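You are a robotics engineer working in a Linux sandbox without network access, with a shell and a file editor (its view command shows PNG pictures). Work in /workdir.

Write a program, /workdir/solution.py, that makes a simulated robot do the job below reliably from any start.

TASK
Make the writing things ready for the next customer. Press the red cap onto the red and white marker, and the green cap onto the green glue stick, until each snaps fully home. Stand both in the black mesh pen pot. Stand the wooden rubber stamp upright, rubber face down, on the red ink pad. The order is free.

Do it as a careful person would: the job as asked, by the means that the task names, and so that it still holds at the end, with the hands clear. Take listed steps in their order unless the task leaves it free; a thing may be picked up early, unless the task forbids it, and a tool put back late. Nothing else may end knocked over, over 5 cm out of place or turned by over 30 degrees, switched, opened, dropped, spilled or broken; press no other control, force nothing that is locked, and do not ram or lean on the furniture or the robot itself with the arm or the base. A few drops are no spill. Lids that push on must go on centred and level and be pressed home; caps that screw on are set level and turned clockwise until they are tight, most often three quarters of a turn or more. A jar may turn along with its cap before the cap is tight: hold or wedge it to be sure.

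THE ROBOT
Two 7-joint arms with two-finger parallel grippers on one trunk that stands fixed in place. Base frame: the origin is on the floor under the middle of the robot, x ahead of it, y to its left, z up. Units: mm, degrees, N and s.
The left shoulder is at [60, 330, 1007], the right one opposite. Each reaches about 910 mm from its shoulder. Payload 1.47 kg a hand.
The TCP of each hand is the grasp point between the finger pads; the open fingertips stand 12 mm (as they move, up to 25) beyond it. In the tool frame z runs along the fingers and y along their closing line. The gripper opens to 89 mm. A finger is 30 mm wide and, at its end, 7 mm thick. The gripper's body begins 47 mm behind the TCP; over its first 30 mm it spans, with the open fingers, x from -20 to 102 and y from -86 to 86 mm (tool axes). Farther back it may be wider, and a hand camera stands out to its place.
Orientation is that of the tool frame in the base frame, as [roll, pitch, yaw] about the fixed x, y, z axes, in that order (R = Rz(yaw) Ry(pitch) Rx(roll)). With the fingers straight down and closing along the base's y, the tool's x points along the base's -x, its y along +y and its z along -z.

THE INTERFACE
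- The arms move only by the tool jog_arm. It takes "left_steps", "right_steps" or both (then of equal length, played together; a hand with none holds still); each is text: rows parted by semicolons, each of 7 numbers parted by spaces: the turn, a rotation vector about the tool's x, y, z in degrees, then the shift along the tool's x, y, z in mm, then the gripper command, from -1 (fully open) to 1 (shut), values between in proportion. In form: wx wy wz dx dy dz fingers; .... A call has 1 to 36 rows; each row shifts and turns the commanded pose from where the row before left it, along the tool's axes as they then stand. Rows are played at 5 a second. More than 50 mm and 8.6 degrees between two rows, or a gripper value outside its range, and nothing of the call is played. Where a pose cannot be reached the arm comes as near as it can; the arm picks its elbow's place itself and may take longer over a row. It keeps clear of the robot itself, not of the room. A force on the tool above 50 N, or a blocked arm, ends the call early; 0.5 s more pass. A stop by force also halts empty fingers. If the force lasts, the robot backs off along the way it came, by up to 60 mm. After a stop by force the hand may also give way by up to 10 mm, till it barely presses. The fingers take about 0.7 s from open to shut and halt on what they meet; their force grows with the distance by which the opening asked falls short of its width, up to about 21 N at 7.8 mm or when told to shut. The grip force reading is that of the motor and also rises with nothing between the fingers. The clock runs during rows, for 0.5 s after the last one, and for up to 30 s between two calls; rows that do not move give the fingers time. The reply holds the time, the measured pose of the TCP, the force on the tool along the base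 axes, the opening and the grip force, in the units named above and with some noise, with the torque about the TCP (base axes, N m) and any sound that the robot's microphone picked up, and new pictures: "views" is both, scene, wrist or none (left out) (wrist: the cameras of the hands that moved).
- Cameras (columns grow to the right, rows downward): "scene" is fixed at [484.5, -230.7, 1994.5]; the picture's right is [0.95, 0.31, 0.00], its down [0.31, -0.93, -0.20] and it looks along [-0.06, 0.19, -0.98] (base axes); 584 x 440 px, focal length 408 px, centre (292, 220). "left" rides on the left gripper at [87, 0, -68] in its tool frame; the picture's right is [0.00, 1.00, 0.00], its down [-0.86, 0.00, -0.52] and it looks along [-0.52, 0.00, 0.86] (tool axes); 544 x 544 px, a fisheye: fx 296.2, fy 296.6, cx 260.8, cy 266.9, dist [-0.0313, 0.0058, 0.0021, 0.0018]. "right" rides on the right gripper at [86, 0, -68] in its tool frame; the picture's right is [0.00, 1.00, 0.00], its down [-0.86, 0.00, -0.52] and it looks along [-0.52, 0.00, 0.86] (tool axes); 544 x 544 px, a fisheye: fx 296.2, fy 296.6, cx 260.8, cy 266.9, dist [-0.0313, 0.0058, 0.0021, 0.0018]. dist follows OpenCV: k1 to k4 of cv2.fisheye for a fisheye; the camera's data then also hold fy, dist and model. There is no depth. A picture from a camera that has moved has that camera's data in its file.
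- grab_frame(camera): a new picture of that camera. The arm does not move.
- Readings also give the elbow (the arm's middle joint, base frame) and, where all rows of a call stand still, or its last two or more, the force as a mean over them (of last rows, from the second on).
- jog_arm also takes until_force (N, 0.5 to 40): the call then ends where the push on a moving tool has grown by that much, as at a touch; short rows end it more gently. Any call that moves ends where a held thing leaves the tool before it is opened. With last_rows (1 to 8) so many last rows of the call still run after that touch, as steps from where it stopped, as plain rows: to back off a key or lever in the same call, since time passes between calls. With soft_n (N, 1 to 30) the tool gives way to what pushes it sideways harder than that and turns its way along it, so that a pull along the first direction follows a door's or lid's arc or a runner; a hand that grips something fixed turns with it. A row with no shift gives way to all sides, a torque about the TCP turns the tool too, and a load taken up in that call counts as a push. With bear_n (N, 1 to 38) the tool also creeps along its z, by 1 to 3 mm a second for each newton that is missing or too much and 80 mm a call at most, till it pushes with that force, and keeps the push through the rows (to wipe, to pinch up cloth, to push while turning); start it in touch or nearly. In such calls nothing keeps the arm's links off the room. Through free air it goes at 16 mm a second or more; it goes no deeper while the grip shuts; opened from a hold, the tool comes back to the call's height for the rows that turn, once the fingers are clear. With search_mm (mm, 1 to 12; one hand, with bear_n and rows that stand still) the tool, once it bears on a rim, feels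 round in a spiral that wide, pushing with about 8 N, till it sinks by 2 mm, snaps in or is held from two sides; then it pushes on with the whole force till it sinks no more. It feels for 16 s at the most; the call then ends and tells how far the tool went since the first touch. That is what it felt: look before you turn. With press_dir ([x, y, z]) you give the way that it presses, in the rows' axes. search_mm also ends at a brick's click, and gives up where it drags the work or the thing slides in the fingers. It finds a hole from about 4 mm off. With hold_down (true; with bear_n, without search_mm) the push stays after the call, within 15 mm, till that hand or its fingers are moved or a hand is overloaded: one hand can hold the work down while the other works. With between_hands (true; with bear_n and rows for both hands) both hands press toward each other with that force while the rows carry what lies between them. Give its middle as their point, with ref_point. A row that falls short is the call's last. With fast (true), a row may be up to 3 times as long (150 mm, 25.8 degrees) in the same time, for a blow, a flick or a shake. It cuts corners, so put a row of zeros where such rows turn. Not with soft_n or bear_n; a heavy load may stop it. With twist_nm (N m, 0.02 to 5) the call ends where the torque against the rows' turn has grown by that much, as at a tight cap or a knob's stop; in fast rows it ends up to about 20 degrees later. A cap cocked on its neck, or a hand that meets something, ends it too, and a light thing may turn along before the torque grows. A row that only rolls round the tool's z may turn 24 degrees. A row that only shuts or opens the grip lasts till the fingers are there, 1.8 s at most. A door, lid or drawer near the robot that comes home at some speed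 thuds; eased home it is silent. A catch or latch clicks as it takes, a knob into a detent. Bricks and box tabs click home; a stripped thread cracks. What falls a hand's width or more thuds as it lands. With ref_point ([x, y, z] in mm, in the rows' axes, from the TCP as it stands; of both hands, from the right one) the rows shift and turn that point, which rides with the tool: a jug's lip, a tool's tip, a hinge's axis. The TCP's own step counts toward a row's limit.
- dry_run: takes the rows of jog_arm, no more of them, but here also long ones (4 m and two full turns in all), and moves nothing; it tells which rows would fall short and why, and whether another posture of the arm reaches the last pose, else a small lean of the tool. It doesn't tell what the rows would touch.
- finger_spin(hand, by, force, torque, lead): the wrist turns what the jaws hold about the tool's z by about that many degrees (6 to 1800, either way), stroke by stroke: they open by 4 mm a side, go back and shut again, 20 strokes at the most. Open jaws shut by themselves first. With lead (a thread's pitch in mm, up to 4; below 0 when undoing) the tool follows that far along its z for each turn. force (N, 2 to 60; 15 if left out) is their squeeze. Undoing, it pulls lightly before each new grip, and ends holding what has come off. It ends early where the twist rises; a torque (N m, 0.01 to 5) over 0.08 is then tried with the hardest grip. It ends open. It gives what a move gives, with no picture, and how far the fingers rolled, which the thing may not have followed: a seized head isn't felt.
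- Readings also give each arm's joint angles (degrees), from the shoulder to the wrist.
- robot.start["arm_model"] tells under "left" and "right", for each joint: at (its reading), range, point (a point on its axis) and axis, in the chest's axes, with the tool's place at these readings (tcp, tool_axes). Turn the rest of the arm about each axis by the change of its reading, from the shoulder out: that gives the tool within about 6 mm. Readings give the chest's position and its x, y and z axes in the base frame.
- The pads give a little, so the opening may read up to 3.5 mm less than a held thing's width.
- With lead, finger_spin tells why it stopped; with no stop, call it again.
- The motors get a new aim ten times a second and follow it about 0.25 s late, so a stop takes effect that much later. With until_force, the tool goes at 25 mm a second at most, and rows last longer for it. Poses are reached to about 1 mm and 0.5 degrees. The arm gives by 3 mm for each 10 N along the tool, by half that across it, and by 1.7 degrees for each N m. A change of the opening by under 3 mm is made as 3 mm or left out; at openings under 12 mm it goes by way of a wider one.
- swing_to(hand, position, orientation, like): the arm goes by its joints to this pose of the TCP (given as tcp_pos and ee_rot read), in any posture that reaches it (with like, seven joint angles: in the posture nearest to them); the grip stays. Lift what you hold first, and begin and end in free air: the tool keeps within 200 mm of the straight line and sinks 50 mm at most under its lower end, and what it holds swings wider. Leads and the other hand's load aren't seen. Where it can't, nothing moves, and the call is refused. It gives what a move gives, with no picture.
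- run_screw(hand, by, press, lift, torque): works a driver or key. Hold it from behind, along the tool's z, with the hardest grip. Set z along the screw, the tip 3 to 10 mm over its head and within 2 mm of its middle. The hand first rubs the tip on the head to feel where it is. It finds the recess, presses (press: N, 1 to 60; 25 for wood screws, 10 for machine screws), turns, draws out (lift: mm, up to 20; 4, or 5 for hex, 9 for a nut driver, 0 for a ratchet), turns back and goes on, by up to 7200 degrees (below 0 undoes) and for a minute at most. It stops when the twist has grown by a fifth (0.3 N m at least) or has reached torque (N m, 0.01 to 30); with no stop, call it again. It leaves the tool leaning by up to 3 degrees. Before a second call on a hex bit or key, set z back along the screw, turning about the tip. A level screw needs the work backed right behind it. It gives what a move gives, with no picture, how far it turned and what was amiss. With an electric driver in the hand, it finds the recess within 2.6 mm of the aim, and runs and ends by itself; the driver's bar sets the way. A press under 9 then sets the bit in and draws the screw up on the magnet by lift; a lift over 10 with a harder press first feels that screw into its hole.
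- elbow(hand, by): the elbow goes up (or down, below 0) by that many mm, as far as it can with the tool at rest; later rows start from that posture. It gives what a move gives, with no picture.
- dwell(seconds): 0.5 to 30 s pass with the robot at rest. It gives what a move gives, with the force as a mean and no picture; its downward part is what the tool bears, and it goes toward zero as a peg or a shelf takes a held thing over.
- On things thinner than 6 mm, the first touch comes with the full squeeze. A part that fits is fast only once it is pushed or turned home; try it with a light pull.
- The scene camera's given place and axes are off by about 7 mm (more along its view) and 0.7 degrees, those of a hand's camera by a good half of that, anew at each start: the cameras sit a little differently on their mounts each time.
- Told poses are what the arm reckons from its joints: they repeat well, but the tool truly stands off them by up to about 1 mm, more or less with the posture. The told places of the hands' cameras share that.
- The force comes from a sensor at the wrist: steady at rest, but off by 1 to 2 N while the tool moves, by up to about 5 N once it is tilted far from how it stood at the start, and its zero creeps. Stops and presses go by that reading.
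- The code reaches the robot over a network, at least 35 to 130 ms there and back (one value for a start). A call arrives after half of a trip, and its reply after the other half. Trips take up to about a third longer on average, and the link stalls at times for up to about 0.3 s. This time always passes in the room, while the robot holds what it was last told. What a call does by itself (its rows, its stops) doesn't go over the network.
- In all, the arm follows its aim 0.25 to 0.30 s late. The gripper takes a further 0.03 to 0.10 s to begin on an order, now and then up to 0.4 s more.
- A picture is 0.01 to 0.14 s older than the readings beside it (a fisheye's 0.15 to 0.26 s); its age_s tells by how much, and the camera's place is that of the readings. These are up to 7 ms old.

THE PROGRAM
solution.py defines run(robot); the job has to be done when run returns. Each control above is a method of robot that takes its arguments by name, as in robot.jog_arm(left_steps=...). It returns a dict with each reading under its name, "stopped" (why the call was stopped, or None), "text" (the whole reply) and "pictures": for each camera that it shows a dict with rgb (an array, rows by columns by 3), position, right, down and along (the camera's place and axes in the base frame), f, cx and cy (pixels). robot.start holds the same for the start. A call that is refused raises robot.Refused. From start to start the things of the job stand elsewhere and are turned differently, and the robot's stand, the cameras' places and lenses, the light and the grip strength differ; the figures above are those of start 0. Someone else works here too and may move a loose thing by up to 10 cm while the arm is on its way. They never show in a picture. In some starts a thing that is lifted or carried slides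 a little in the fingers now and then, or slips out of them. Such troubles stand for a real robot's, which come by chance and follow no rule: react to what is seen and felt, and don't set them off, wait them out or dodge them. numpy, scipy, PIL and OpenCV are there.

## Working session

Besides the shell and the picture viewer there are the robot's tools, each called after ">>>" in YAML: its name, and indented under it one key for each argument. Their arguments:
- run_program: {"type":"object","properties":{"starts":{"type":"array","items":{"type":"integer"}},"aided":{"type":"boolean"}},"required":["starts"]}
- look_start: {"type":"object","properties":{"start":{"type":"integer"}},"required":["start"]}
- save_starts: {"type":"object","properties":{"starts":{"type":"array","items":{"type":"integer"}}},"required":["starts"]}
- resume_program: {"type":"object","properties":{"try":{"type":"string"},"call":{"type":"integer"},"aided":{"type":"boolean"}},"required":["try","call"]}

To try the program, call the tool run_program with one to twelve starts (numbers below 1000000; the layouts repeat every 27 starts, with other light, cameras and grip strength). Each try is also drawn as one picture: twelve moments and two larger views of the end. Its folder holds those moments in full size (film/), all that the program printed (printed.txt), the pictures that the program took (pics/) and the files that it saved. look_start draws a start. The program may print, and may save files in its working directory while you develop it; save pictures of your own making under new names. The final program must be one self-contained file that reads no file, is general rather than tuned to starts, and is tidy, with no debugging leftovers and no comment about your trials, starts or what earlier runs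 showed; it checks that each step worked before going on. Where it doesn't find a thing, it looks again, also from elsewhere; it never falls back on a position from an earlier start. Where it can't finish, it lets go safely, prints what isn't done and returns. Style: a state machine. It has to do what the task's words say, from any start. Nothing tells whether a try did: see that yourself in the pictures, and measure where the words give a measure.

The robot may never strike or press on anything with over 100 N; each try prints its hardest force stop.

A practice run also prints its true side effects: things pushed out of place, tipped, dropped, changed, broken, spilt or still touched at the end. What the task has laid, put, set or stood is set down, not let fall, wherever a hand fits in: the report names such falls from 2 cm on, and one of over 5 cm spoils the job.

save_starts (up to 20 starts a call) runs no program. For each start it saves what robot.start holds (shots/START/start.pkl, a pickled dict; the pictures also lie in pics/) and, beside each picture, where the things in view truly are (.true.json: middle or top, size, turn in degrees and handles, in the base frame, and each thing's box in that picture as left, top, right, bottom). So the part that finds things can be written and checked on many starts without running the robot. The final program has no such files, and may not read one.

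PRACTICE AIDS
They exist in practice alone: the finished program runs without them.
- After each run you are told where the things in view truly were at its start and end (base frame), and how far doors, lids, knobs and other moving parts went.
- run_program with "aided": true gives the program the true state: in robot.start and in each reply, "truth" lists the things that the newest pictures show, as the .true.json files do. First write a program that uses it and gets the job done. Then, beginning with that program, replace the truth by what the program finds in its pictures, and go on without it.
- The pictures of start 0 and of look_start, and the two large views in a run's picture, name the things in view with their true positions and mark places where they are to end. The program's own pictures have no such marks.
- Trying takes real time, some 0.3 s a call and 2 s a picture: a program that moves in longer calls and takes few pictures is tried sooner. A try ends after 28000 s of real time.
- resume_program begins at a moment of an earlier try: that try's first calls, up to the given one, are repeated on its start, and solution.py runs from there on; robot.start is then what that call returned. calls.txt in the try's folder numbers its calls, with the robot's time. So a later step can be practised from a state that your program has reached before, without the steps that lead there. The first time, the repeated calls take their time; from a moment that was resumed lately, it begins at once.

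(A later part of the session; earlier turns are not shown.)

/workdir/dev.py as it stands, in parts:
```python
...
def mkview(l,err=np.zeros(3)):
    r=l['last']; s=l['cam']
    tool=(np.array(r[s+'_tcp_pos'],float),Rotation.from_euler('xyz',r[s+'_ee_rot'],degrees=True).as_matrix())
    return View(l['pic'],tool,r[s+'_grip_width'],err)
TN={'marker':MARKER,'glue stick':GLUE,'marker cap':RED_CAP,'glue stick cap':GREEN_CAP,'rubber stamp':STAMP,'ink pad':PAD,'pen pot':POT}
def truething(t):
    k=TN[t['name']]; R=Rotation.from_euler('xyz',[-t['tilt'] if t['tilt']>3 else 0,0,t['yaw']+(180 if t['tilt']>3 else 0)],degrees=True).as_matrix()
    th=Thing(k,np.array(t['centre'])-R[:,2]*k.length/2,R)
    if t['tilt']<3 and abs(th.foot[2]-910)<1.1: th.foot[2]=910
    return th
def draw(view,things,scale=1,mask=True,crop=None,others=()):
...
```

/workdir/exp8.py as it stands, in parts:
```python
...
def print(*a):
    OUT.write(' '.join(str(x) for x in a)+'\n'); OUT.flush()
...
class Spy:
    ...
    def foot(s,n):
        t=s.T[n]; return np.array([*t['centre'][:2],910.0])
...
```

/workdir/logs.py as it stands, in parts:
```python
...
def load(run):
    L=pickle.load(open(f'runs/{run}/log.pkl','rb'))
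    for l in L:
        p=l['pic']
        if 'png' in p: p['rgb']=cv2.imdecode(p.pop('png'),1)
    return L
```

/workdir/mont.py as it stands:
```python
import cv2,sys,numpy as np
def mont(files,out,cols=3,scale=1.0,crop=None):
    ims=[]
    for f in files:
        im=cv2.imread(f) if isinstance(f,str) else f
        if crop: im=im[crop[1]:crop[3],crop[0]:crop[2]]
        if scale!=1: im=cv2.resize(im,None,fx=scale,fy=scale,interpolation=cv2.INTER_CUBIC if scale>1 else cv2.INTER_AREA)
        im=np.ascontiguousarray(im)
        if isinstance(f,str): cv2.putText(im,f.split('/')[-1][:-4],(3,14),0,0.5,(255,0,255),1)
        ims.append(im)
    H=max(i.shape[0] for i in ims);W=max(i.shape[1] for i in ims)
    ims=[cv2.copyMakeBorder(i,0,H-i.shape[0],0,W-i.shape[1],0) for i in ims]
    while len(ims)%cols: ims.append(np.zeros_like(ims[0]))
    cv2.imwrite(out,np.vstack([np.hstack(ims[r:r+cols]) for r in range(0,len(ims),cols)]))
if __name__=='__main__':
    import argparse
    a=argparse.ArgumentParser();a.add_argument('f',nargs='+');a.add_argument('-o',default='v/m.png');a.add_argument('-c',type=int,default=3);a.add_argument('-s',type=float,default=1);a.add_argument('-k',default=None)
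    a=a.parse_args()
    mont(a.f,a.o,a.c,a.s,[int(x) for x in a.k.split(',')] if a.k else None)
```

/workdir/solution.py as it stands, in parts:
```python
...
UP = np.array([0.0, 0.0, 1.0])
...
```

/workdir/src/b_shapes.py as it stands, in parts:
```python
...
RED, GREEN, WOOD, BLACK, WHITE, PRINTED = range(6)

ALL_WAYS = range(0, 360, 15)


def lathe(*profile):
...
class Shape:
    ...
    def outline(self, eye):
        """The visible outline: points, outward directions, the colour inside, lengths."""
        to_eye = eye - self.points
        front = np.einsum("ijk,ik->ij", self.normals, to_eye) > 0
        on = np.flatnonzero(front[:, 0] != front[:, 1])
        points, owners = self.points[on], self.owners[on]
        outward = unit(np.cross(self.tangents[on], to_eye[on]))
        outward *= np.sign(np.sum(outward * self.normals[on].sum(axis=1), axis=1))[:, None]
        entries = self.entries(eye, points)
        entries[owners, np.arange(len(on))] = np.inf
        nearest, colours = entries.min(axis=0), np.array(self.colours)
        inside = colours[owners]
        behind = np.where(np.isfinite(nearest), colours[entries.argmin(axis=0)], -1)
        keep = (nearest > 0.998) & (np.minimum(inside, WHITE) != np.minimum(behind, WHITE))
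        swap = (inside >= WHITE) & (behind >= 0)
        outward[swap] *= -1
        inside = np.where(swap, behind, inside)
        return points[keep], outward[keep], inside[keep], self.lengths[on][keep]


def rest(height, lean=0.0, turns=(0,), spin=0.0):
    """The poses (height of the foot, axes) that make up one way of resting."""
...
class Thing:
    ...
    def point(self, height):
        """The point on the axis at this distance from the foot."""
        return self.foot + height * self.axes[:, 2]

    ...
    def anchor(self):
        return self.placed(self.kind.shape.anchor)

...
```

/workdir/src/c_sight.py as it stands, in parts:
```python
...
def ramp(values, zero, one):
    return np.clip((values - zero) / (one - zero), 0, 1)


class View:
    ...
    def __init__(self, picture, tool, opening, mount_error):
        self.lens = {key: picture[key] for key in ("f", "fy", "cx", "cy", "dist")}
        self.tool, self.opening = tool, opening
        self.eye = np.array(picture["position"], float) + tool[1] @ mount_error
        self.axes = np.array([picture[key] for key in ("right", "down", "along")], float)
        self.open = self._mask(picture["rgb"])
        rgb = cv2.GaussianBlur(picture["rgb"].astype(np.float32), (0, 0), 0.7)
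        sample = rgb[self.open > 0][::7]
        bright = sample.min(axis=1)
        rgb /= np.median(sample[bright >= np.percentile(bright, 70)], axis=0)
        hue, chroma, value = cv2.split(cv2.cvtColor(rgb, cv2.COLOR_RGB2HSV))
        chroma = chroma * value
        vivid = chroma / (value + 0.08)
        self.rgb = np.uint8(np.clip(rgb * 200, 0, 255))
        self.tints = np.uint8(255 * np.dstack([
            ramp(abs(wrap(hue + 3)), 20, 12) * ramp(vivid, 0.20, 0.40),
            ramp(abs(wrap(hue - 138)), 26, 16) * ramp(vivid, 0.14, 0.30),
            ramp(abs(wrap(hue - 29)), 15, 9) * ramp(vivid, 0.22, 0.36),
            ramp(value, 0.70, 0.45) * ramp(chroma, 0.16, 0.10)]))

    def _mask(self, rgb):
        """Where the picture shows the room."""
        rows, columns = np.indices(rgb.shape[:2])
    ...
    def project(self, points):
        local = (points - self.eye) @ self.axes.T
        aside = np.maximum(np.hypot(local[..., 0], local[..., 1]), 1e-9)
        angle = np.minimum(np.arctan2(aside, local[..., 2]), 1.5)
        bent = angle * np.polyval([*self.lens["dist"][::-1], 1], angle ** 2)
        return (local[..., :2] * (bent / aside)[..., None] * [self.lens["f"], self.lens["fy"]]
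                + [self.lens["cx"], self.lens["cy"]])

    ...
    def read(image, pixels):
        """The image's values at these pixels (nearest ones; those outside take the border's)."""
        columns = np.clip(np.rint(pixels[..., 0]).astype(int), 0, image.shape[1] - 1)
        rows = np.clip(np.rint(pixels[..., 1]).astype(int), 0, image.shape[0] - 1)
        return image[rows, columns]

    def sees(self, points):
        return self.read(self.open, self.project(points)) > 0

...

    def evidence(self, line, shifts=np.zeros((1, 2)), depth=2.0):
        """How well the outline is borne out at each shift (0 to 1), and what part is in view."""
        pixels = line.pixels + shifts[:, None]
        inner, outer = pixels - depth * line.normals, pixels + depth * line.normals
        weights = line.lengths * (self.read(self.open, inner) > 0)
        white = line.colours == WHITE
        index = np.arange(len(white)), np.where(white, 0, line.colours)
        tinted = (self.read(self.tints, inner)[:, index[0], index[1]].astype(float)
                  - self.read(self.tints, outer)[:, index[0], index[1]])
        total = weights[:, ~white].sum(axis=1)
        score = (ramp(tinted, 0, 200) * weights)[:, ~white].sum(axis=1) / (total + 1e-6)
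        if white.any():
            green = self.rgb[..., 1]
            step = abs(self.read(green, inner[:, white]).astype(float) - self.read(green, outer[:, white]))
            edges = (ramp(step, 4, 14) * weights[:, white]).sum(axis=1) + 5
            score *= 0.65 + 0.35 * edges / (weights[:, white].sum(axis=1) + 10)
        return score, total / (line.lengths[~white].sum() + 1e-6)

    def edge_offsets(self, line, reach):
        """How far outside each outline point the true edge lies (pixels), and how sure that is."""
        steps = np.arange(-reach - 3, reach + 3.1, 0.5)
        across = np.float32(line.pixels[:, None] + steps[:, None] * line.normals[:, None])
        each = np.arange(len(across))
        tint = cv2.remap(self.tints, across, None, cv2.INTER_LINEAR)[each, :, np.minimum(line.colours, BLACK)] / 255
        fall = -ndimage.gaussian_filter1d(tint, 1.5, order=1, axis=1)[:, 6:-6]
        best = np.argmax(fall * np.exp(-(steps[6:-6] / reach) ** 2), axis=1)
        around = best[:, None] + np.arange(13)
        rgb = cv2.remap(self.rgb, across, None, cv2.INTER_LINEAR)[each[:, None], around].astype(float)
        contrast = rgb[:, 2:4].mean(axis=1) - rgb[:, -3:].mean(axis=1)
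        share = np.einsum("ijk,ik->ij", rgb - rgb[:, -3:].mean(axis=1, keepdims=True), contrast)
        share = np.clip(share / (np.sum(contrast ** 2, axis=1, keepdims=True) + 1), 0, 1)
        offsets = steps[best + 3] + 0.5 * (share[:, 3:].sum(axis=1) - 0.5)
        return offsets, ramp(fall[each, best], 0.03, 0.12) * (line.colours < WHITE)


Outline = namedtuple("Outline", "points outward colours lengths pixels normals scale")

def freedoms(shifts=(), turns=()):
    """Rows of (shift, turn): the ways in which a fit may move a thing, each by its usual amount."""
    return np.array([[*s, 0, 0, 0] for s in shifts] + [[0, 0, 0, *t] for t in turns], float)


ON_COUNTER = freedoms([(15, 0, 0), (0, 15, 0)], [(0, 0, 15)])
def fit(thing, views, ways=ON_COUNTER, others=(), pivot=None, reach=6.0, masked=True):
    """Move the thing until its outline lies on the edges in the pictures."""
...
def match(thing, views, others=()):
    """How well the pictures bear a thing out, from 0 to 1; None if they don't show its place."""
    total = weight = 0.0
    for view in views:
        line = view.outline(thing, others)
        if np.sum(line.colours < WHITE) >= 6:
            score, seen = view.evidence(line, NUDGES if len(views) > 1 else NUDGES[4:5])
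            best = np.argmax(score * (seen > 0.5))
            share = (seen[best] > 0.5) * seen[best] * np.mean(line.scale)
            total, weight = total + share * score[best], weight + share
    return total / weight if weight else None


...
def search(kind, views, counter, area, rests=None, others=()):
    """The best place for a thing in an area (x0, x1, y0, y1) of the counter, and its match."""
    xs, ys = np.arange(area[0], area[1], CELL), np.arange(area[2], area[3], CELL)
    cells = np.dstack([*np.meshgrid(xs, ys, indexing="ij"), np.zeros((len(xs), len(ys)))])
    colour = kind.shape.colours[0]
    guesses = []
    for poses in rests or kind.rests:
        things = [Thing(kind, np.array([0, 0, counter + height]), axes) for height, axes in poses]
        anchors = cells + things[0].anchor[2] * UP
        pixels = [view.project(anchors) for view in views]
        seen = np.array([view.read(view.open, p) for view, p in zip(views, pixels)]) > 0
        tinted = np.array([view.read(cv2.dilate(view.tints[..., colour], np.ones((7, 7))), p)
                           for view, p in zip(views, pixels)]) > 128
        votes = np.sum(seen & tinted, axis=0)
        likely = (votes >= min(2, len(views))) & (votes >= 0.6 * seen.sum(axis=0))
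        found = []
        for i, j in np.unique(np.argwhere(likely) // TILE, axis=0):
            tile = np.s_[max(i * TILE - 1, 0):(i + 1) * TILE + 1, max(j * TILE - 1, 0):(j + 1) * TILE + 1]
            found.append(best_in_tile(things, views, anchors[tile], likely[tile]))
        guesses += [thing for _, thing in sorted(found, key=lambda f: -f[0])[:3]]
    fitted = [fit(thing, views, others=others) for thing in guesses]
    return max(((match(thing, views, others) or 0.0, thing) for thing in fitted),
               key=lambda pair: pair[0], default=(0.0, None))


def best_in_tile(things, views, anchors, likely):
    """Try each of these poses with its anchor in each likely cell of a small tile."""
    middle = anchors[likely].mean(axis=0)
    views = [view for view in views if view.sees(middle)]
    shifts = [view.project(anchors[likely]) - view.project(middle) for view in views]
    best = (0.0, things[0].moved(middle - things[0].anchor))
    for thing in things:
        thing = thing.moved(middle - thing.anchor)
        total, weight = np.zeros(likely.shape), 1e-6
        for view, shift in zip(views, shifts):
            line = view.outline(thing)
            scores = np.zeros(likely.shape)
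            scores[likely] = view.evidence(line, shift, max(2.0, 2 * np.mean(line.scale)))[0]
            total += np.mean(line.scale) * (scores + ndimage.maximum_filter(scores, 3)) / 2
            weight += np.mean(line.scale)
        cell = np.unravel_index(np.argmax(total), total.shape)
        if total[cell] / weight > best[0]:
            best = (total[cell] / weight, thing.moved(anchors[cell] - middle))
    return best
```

View /workdir/v/m.png

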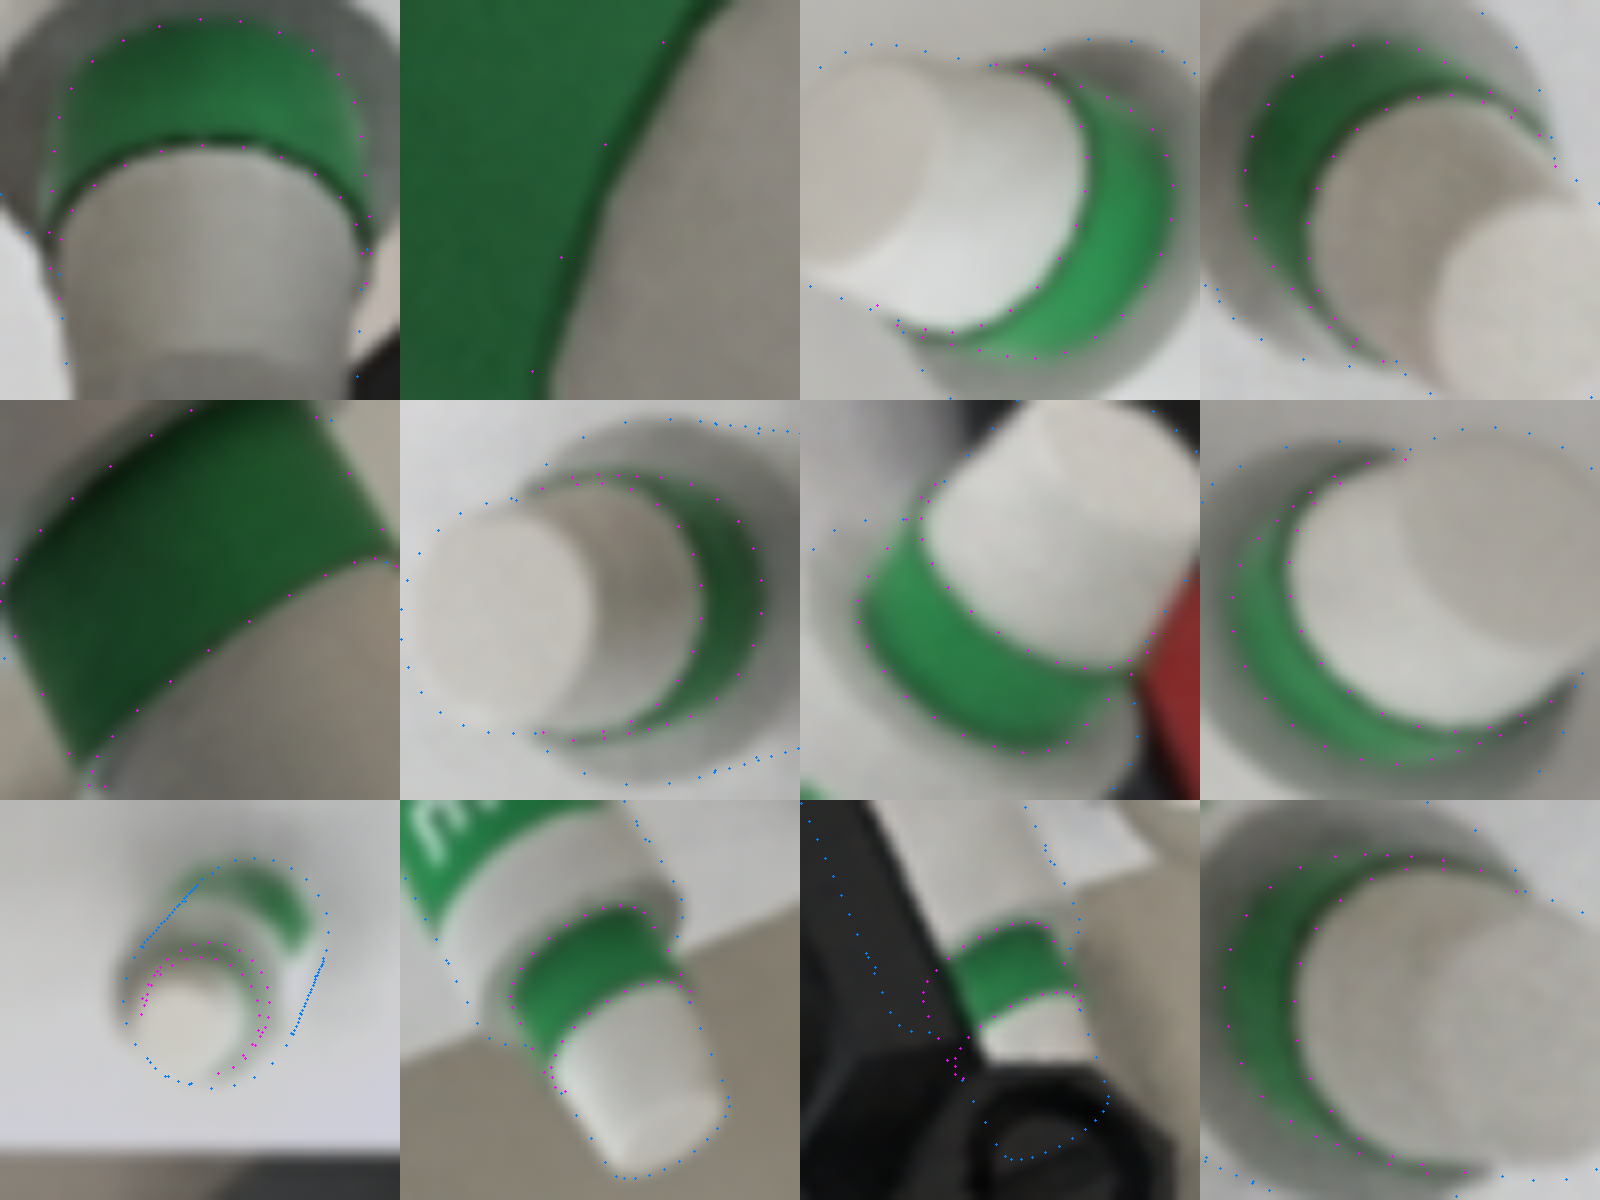

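```bash
cd /workdir && python - <<'E'
s=open('src/c_sight.py').read()
a=s.index('    def evidence('); b=s.index('    def edge_offsets(')
s=s[:a]+'''    def evidence(self, line, shifts=np.zeros((1, 2)), slack=0.0):
        """How well the outline is borne out at each shift (0 to 1), and what part is in view."""
        pixels = line.pixels + shifts[:, None]
        inner, outer = pixels - (1 + slack) * line.normals, pixels + (2.5 + slack) * line.normals
        weights = line.lengths * (self.read(self.open, inner) > 0)

        def mean(values, which, prior):
            return ((values * weights[:, which]).sum(axis=1) + prior) / (weights[:, which].sum(axis=1) + 1)

        tinted, pale, white = line.colours < WHITE, line.colours >= WHITE, line.colours == WHITE
        each = slice(None), np.arange(tinted.sum()), line.colours[tinted]
        fall = (self.read(self.tints, inner[:, tinted])[each].astype(float)
                - self.read(self.tints, outer[:, tinted])[each])
        score = mean(ramp(fall, 0, 160), tinted, 0)
        if pale.any():
            green = self.rgb[..., 1]
            step = abs(self.read(green, inner[:, pale]).astype(float) - self.read(green, outer[:, pale]))
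            stain = self.read(self.tints, (inner - 2 * line.normals)[:, white])[..., :BLACK].max(axis=2)
            score *= (0.65 + 0.35 * mean(ramp(step, 4, 14), pale, 0.5)) * mean(1 - stain / 255, white, 1) ** 2
        return score, weights[:, tinted].sum(axis=1) / (line.lengths[tinted].sum() + 1e-6)

'''+s[b:]
s=s.replace("view.evidence(line, shift, max(2.0, 2 * np.mean(line.scale)))[0]","view.evidence(line, shift, max(0.0, 2 * np.mean(line.scale) - 1.5))[0]")
s=s.replace("np.sum(line.colours != WHITE) >= 6","np.sum(line.colours < WHITE) >= 6")
open('src/c_sight.py','w').write(s)
E
cat > t_search.py <<'E'
from dev import *
import pickle,time
E=pickle.load(open('cal012.pkl','rb'))
names=sys.argv[1].split(',')
for s in map(int,sys.argv[2:]):
    L=logs.load(f'012_start{s}'); V=[mkview(l,E[s][l['cam']]) for l in L[1:7]]; T=L[6]['truth']; out=[]
    for n in names:
        t0=time.time()
        if n not in TN:
            sc,f=search(globals()[n],V,910,(230,1020,-620,480)); out.append(f"{n}: {sc:.2f} {f and f.foot.round()} {f and round(f.lean)}"); continue
        t=truething(T[n]); sc,f=search(t.kind,V,910,(230,1020,-620,480))
        tt=fit(t,V); d=np.linalg.norm(f.anchor-t.anchor)
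        out.append(f"{n}: {sc:.2f} (true {match(tt,V):.2f}) d={d:.1f} {time.time()-t0:.0f}s"+(f' WRONG {f.foot} {f.lean:.0f}' if d>8 else ''))
    print(s,' | '.join(out),flush=True)
E
N="glue stick,marker,CAPPED_GLUE,CAPPED_MARKER"; (python t_search.py "$N" 0 2 3 4 5 7 > o1 &  python t_search.py "$N" 8 9 10 11 14 15 > o2; wait); cat o1 o2
```

```text
0 glue stick: 0.21 (true 0.27) d=383.9 4s WRONG [667.23  76.31 922.5 ] 90 | marker: 0.69 (true 0.69) d=2.5 8s | CAPPED_GLUE: 0.30 [ 414. -333.  922.] 90 | CAPPED_MARKER: 0.46 [957. 498. 919.] 90
2 glue stick: 0.31 (true 0.25) d=59.1 3s WRONG [428.12 -42.49 922.5 ] 90 | marker: 0.67 (true 0.67) d=0.9 5s | CAPPED_GLUE: 0.36 [ 450. -106.  922.] 90 | CAPPED_MARKER: 0.34 [964.  88. 919.] 90
3 glue stick: 0.26 (true 0.25) d=0.6 4s | marker: 0.60 (true 0.60) d=3.4 7s | CAPPED_GLUE: 0.31 [ 435. -112.  922.] 90 | CAPPED_MARKER: 0.41 [955. 545. 919.] 90
4 glue stick: 0.42 (true 0.23) d=59.0 4s WRONG [ 350.29 -265.31  922.5 ] 90 | marker: 0.74 (true 0.74) d=0.8 7s | CAPPED_GLUE: 0.40 [ 469. -122.  922.] 90 | CAPPED_MARKER: 0.41 [892. 321. 919.] 90
5 glue stick: 0.34 (true 0.28) d=59.2 5s WRONG [ 532.49 -251.66  922.5 ] 90 | marker: 0.72 (true 0.72) d=2.9 7s | CAPPED_GLUE: 0.37 [ 505. -152.  922.] 90 | CAPPED_MARKER: 0.48 [889. 368. 919.] 90
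7 glue stick: 0.37 (true 0.38) d=0.5 3s | marker: 0.67 (true 0.67) d=0.9 6s | CAPPED_GLUE: 0.33 [ 449. -107.  922.] 90 | CAPPED_MARKER: 0.35 [944. 160. 919.] 90
8 glue stick: 0.26 (true 0.26) d=2.4 4s | marker: 0.61 (true 0.61) d=2.5 8s | CAPPED_GLUE: 0.37 [ 356. -102.  922.] 90 | CAPPED_MARKER: 0.47 [883. 369. 919.] 90
9 glue stick: 0.36 (true 0.35) d=0.1 2s | marker: 0.61 (true 0.61) d=1.1 5s | CAPPED_GLUE: 0.33 [392. -24. 922.] 90 | CAPPED_MARKER: 0.32 [664.  38. 919.] 90
10 glue stick: 0.40 (true 0.19) d=59.2 3s WRONG [508.2   59.88 922.5 ] 90 | marker: 0.68 (true 0.68) d=1.8 7s | CAPPED_GLUE: 0.40 [ 497. -115.  922.] 90 | CAPPED_MARKER: 0.44 [930. 329. 919.] 90
11 glue stick: 0.31 (true 0.29) d=58.8 4s WRONG [ 472.63 -355.43  922.5 ] 90 | marker: 0.70 (true 0.70) d=1.2 8s | CAPPED_GLUE: 0.37 [ 472. -175.  922.] 90 | CAPPED_MARKER: 0.42 [957. 500. 919.] 90
14 glue stick: 0.37 (true 0.35) d=1.8 4s | marker: 0.67 (true 0.67) d=1.3 8s | CAPPED_GLUE: 0.45 [ 383. -113.  922.] 90 | CAPPED_MARKER: 0.41 [900. 553. 919.] 90
15 glue stick: 0.33 (true 0.25) d=58.6 4s WRONG [ 519.16 -350.53  922.5 ] 90 | marker: 0.68 (true 0.68) d=0.5 9s | CAPPED_GLUE: 0.33 [ 418. -335.  922.] 90 | CAPPED_MARKER: 0.45 [963. 496. 919.] 90
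```

```bash
cd /workdir && cat > t.py <<'E'
from dev import *
import pickle
E=pickle.load(open('cal012.pkl','rb'))
ims=[]
for s in (0,8,10,4):
    L=logs.load(f'012_start{s}'); V=[mkview(l,E[s][l['cam']]) for l in L[1:7]]; t=fit(truething(L[6]['truth']['glue stick']),V)
    for v in V:
        if not v.sees(t.point(70)): continue
        c=v.project(t.point(60)); ln=v.outline(t); sc,seen=v.evidence(ln,NUDGES)
        k=ln.colours<WHITE; l2=Outline(*[x[k] for x in ln]); s2=v.evidence(l2,NUDGES)[0]
        im=draw(v,[],5,False,(c,24)); v.rgb=np.dstack([v.tints[...,1]]*3); im2=draw(v,[t],5,False,(c,24))
        cv2.putText(im,f'{sc.max():.2f} {s2.max():.2f}',(5,20),0,0.7,(0,0,255),2); ims+=[im,im2]
mont(ims,'v/m.png',8)
E
python t.py
```

```text
(no output)
```

View /workdir/v/m.png

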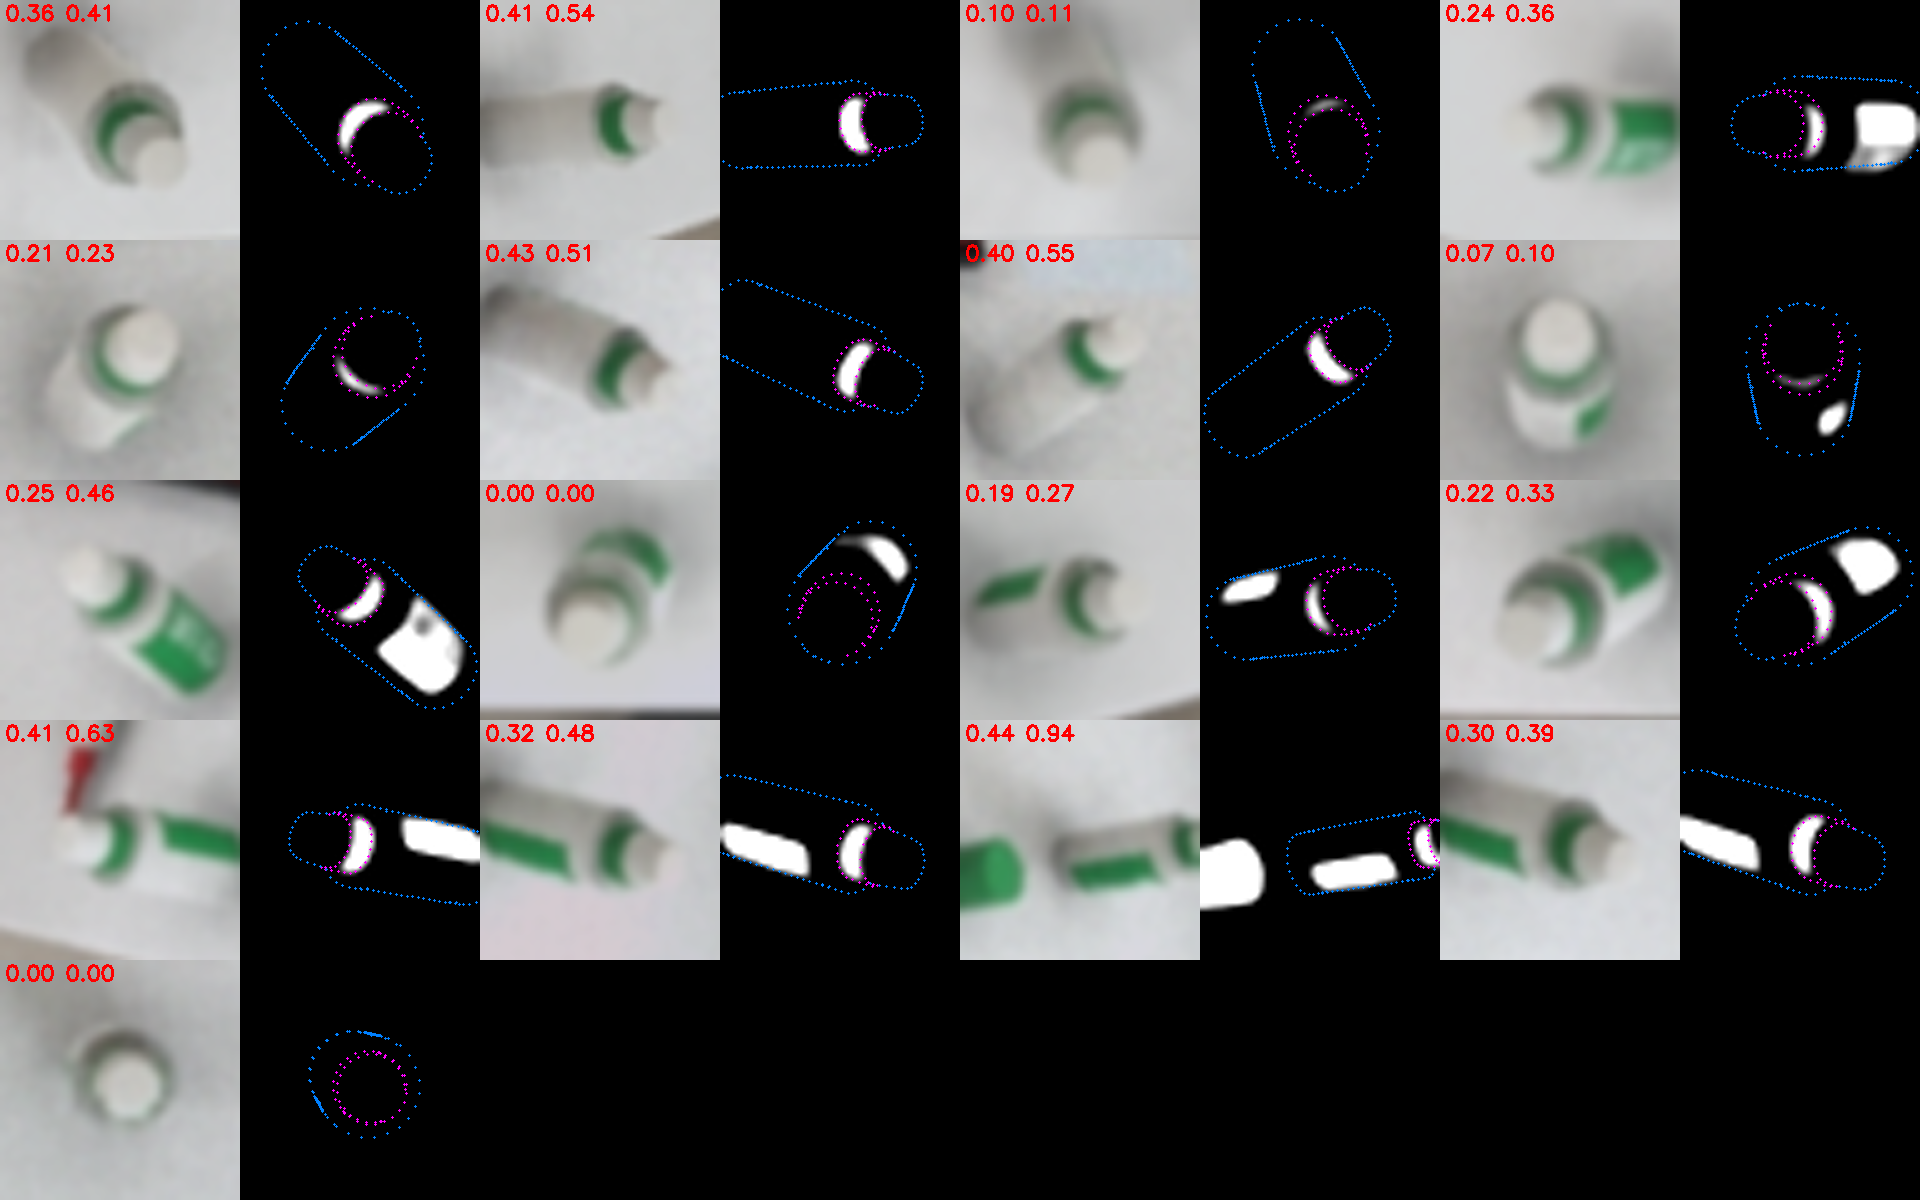

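```bash
cd /workdir && python - <<'E'
s=open('src/b_shapes.py').read()
s=s.replace('''        inside = np.where(swap, behind, inside)
        return points[keep], outward[keep], inside[keep], self.lengths[on][keep]''','''        inside = np.where(swap, behind, inside)
        depth = THINNEST * np.linalg.norm(to_eye[on], axis=1, keepdims=True)
        entries = self.entries(eye, points - depth * outward)
        keep &= np.isfinite(entries.min(axis=0)) & (colours[entries.argmin(axis=0)] == inside)
        return points[keep], outward[keep], inside[keep], self.lengths[on][keep]''')
s=s.replace("ALL_WAYS = range(0, 360, 15)\n","ALL_WAYS = range(0, 360, 15)\nTHINNEST = 0.008  # radians; what looks thinner than this is lost in a picture's blur\n",1)
s=s.replace('''        depth = THINNEST * np.linalg.norm(to_eye[on], axis=1, keepdims=True)''','''        depth = np.maximum(THINNEST * np.linalg.norm(to_eye[on], axis=1, keepdims=True), 0.8)''')
open('src/b_shapes.py','w').write(s)
s=open('src/c_sight.py').read()
s=s.replace("(inner - 2 * line.normals)[:, white]","(inner - line.normals)[:, white]")
s=s.replace("share = (seen[best] > 0.5) * seen[best] * np.mean(line.scale)","share = (seen[best] > 0.5) * seen[best] * line.size")
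s=s.replace('''Outline = namedtuple("Outline", "points outward colours lengths pixels normals scale")''','''class Outline(namedtuple("Outline", "points outward colours lengths pixels normals scale")):
    """Points on an outline, in space and in a picture; scale is in pixels a millimetre."""

    @property
    def size(self):
        """The length of its coloured stretches in pixels."""
        return float(np.sum(self.lengths * self.scale * (self.colours < WHITE)))''')
s=s.replace('''            line = view.outline(thing)
            scores = np.zeros(likely.shape)''','''            line = view.outline(thing)
            if not line.size:
                continue
            scores = np.zeros(likely.shape)''')
s=s.replace('''            total += np.mean(line.scale) * (scores + ndimage.maximum_filter(scores, 3)) / 2
            weight += np.mean(line.scale)''','''            total += line.size * (scores + ndimage.maximum_filter(scores, 3)) / 2
            weight += line.size''')
s=s.replace("if np.sum(line.colours < WHITE) >= 6:","if line.size > 10:")
open('src/c_sight.py','w').write(s)
E
N="glue stick,marker,CAPPED_GLUE,CAPPED_MARKER"; (python t_search.py "$N" 0 2 3 4 5 7 > o1 &  python t_search.py "$N" 8 9 10 11 14 15 > o2; wait); cat o1 o2
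```

```text
0 glue stick: 0.63 (true 0.65) d=1.4 4s | marker: 0.70 (true 0.70) d=2.5 9s | CAPPED_GLUE: 0.42 [ 437. -165.  922.] 90 | CAPPED_MARKER: 0.46 [957. 498. 919.] 90
2 glue stick: 0.83 (true 0.81) d=1.6 3s | marker: 0.75 (true 0.75) d=1.0 6s | CAPPED_GLUE: 0.39 [ 449. -106.  922.] 90 | CAPPED_MARKER: 0.40 [843. 400. 919.] 90
3 glue stick: 0.70 (true 0.67) d=1.0 4s | marker: 0.60 (true 0.60) d=3.3 7s | CAPPED_GLUE: 0.37 [ 440. -113.  922.] 90 | CAPPED_MARKER: 0.45 [887. 319. 919.] 90
4 glue stick: 0.70 (true 0.72) d=0.1 5s | marker: 0.73 (true 0.73) d=0.8 8s | CAPPED_GLUE: 0.42 [ 464. -119.  922.] 90 | CAPPED_MARKER: 0.47 [446. 144. 919.] 90
5 glue stick: 0.78 (true 0.79) d=2.8 5s | marker: 0.74 (true 0.73) d=2.8 8s | CAPPED_GLUE: 0.44 [485. -89. 922.] 90 | CAPPED_MARKER: 0.56 [889. 368. 919.] 90
7 glue stick: 0.86 (true 0.86) d=0.5 3s | marker: 0.73 (true 0.73) d=0.9 6s | CAPPED_GLUE: 0.35 [ 449. -107.  922.] 90 | CAPPED_MARKER: 0.36 [944. 160. 919.] 90
8 glue stick: 0.73 (true 0.71) d=2.7 4s | marker: 0.64 (true 0.64) d=2.6 9s | CAPPED_GLUE: 0.41 [439. -66. 922.] 90 | CAPPED_MARKER: 0.53 [884. 368. 919.] 90
9 glue stick: 0.72 (true 0.73) d=0.4 3s | marker: 0.65 (true 0.65) d=1.1 6s | CAPPED_GLUE: 0.34 [ 449. -177.  922.] 90 | CAPPED_MARKER: 0.34 [664.  38. 919.] 90
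10 glue stick: 0.40 (true 0.77) d=59.2 4s WRONG [508.2   59.45 922.5 ] 90 | marker: 0.70 (true 0.70) d=1.8 8s | CAPPED_GLUE: 0.45 [ 496. -115.  922.] 90 | CAPPED_MARKER: 0.50 [916. 334. 919.] 90
11 glue stick: 0.81 (true 0.79) d=1.7 5s | marker: 0.71 (true 0.71) d=1.2 9s | CAPPED_GLUE: 0.41 [ 463. -171.  922.] 90 | CAPPED_MARKER: 0.45 [895. 266. 919.] 90
14 glue stick: 0.74 (true 0.75) d=2.2 5s | marker: 0.68 (true 0.68) d=1.3 9s | CAPPED_GLUE: 0.50 [ 405. -118.  922.] 90 | CAPPED_MARKER: 0.43 [851. 316. 919.] 90
15 glue stick: 0.80 (true 0.77) d=0.8 5s | marker: 0.69 (true 0.69) d=0.5 11s | CAPPED_GLUE: 0.45 [ 420. -335.  922.] 90 | CAPPED_MARKER: 0.45 [963. 496. 919.] 90
```

```bash
cd /workdir && sed -i 's/(votes >= 0.6 \* seen.sum(axis=0))/(votes >= 0.4 * seen.sum(axis=0))/' src/c_sight.py
cat > t.py <<'E'
from dev import *
import pickle
E=pickle.load(open('cal012.pkl','rb'))
ims=[]
xs,ys=np.arange(1050,200,-3.0),np.arange(620,-680,-3.0)
G=np.dstack([*np.meshgrid(xs,ys,indexing='ij'),np.zeros((len(xs),len(ys)))])
for s in (0,2,3,4,5,7,8,9,10,11,14,15):
    L=logs.load(f'012_start{s}'); V=[mkview(l,E[s][l['cam']]) for l in L[1:7]]
    det=[cv2.GaussianBlur(np.float32(v.rgb),(0,0),1)-cv2.GaussianBlur(np.float32(v.rgb),(0,0),4) for v in V]
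    def agree(z):
        P=G[::2,::2]+z*UP; px=[np.float32(v.project(P)) for v in V]
        D=np.array([np.clip(cv2.remap(d,p,None,cv2.INTER_LINEAR),-15,15)*v.read(v.open,p)[...,None] for v,d,p in zip(V,det,px)])
        return (np.sum(D.sum(0)**2)-np.sum(D**2))/np.sum(D**2)
    zs=np.arange(850,990,4.0); a=np.array([agree(z) for z in zs]); z0=zs[a.argmax()]; zf=z0+np.arange(-4,4.1,0.5); af=[agree(z) for z in zf]
    zz=[]
    for n in ('marker cap','glue stick cap','rubber stamp','ink pad','glue stick','marker'):
        t=truething(L[6]['truth'][n]); f=fit(t,V,np.vstack([ON_COUNTER,freedoms([(0,0,15)])])); zz.append(f.anchor[2]-t.anchor[2])
    print(s,zf[np.argmax(af)],round(max(af),2),'second',round(a[abs(zs-z0)>20].max(),2),np.array(zz))
    if s in (0,2,4,9,11,14):
        px=[np.float32(v.project(G+910*UP)) for v in V]
        C=np.array([np.where(v.read(v.open,p)[...,None]>0,cv2.remap(v.rgb,p,None,cv2.INTER_LINEAR),np.nan) for v,p in zip(V,px)])
        ims.append(cv2.resize(np.uint8(np.nan_to_num(np.nanmedian(C,axis=0)))[:,:,::-1],None,fx=1.5,fy=1.5))
mont(ims,'v/m.png',3)
E
python t.py 2>&1 | grep -v -i warn
```

```text
  ims.append(cv2.resize(np.uint8(np.nan_to_num(np.nanmedian(C,axis=0)))[:,:,::-1],None,fx=1.5,fy=1.5))
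0 909.0 1.24 second 0.47 [-1.46 -1.69 -4.86 -2.11 -2.24 -2.75]
2 911.5 0.92 second 0.35 [-0.17 -2.45 -6.15  0.09 -2.49 -0.22]
3 915.0 0.76 second 0.5 [4.92 7.37 2.7  3.8  4.22 6.25]
4 914.5 1.02 second 0.49 [1.38 2.08 2.78 3.65 5.39 1.95]
5 911.0 0.93 second 0.36 [-3.62 -1.24 -4.16 -1.1   2.3  -1.38]
7 914.0 1.05 second 0.36 [ 1.36  1.21 -3.33  2.01  1.05  0.77]
8 912.0 1.1 second 0.46 [-1.74  2.73 -3.11 -0.54  0.19  0.75]
9 912.0 0.94 second 0.32 [-3.92 -2.53 -5.6  -2.43 -0.96 -2.29]
10 912.0 1.21 second 0.46 [-0.72 -3.11 -2.73 -0.77 -2.09 -0.68]
11 912.0 1.19 second 0.61 [-0.57  0.68 -2.98  0.28  3.03 -0.39]
14 911.5 1.19 second 0.62 [ 0.78 -1.36 -6.34 -2.    0.54 -0.35]
15 909.5 1.17 second 0.55 [-2.39 -1.44 -3.82 -0.47  1.18 -2.92]
```

View /workdir/v/m.png

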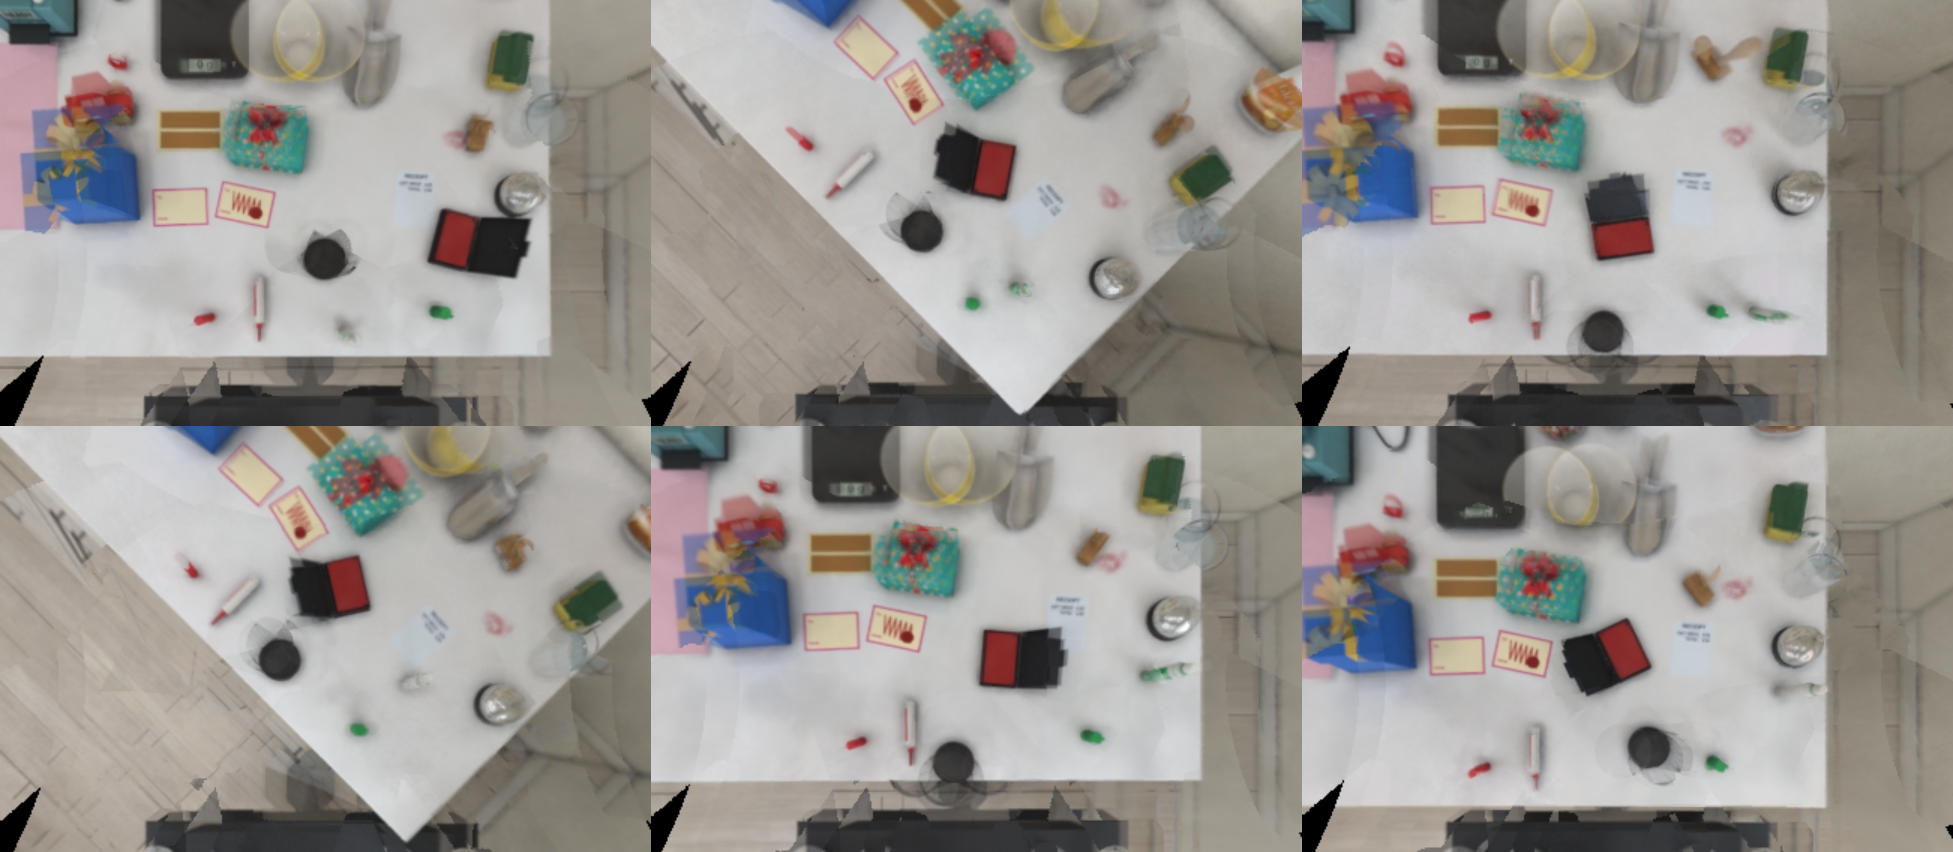

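```bash
cd /workdir && python - <<'E'
s=open('src/c_sight.py').read()
s=s.replace('''            ramp(value, 0.70, 0.45) * ramp(chroma, 0.16, 0.10)]))
''','''            ramp(value, 0.70, 0.45) * ramp(chroma, 0.16, 0.10)]))
        rough = cv2.morphologyEx(cv2.GaussianBlur(value, (0, 0), 1), cv2.MORPH_GRADIENT, np.ones((5, 5)))
        self.plain = (value > 0.72) & (chroma < 0.07) & (rough < 0.07) & (self.open > 0)
''')
open('src/c_sight.py','w').write(s)
E
cat > t.py <<'E'
from dev import *
import pickle,time
E=pickle.load(open('cal012.pkl','rb'))
ims=[]
xs,ys=np.arange(1050,200,-8.0),np.arange(620,-680,-8.0)
G=np.dstack([*np.meshgrid(xs,ys,indexing='ij'),np.zeros((len(xs),len(ys)))])
for s in (0,2,4,9,11,14):
    L=logs.load(f'012_start{s}'); V=[mkview(l,E[s][l['cam']]) for l in L[1:7]]; t0=time.time()
    def votes(z):
        px=[v.project(G+z*UP) for v in V]
        return sum(v.read(v.open,p).astype(int) for v,p in zip(V,px)),sum(v.read(v.plain,p).astype(int) for v,p in zip(V,px))
    seen,plain=votes(910); bare=(plain>=2)&(plain>=0.6*seen)
    core=ndimage.binary_opening(bare,iterations=2)
    hull=cv2.fillConvexPoly(np.zeros(bare.shape,np.uint8),cv2.convexHull(np.argwhere(core)[:,::-1].astype(np.int32)),1)
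    col=(plain<0.5*seen)&(cv2.erode(hull,np.ones((3,3)))>0); H=np.zeros(bare.shape)
    for z in range(10,250,10):
        seen2,plain2=votes(910+z); col=(ndimage.binary_dilation(col) if z%20==0 else col)&(plain2==0)&(seen2>=2); H[col]=z
    im=cv2.applyColorMap(np.uint8(H),cv2.COLORMAP_JET); im[H==0]=(90,90,90); im[bare]=(230,230,230); im[hull==0]//=2
    ims.append(cv2.resize(im,None,fx=4,fy=4,interpolation=0)); print(time.time()-t0)
mont(ims,'v/m.png',3)
E
python t.py 2>&1 | grep -v -i warn
```

```text
0.19477319717407227
0.19585371017456055
0.18788743019104004
0.19248628616333008
0.1907973289489746
0.1832425594329834
```

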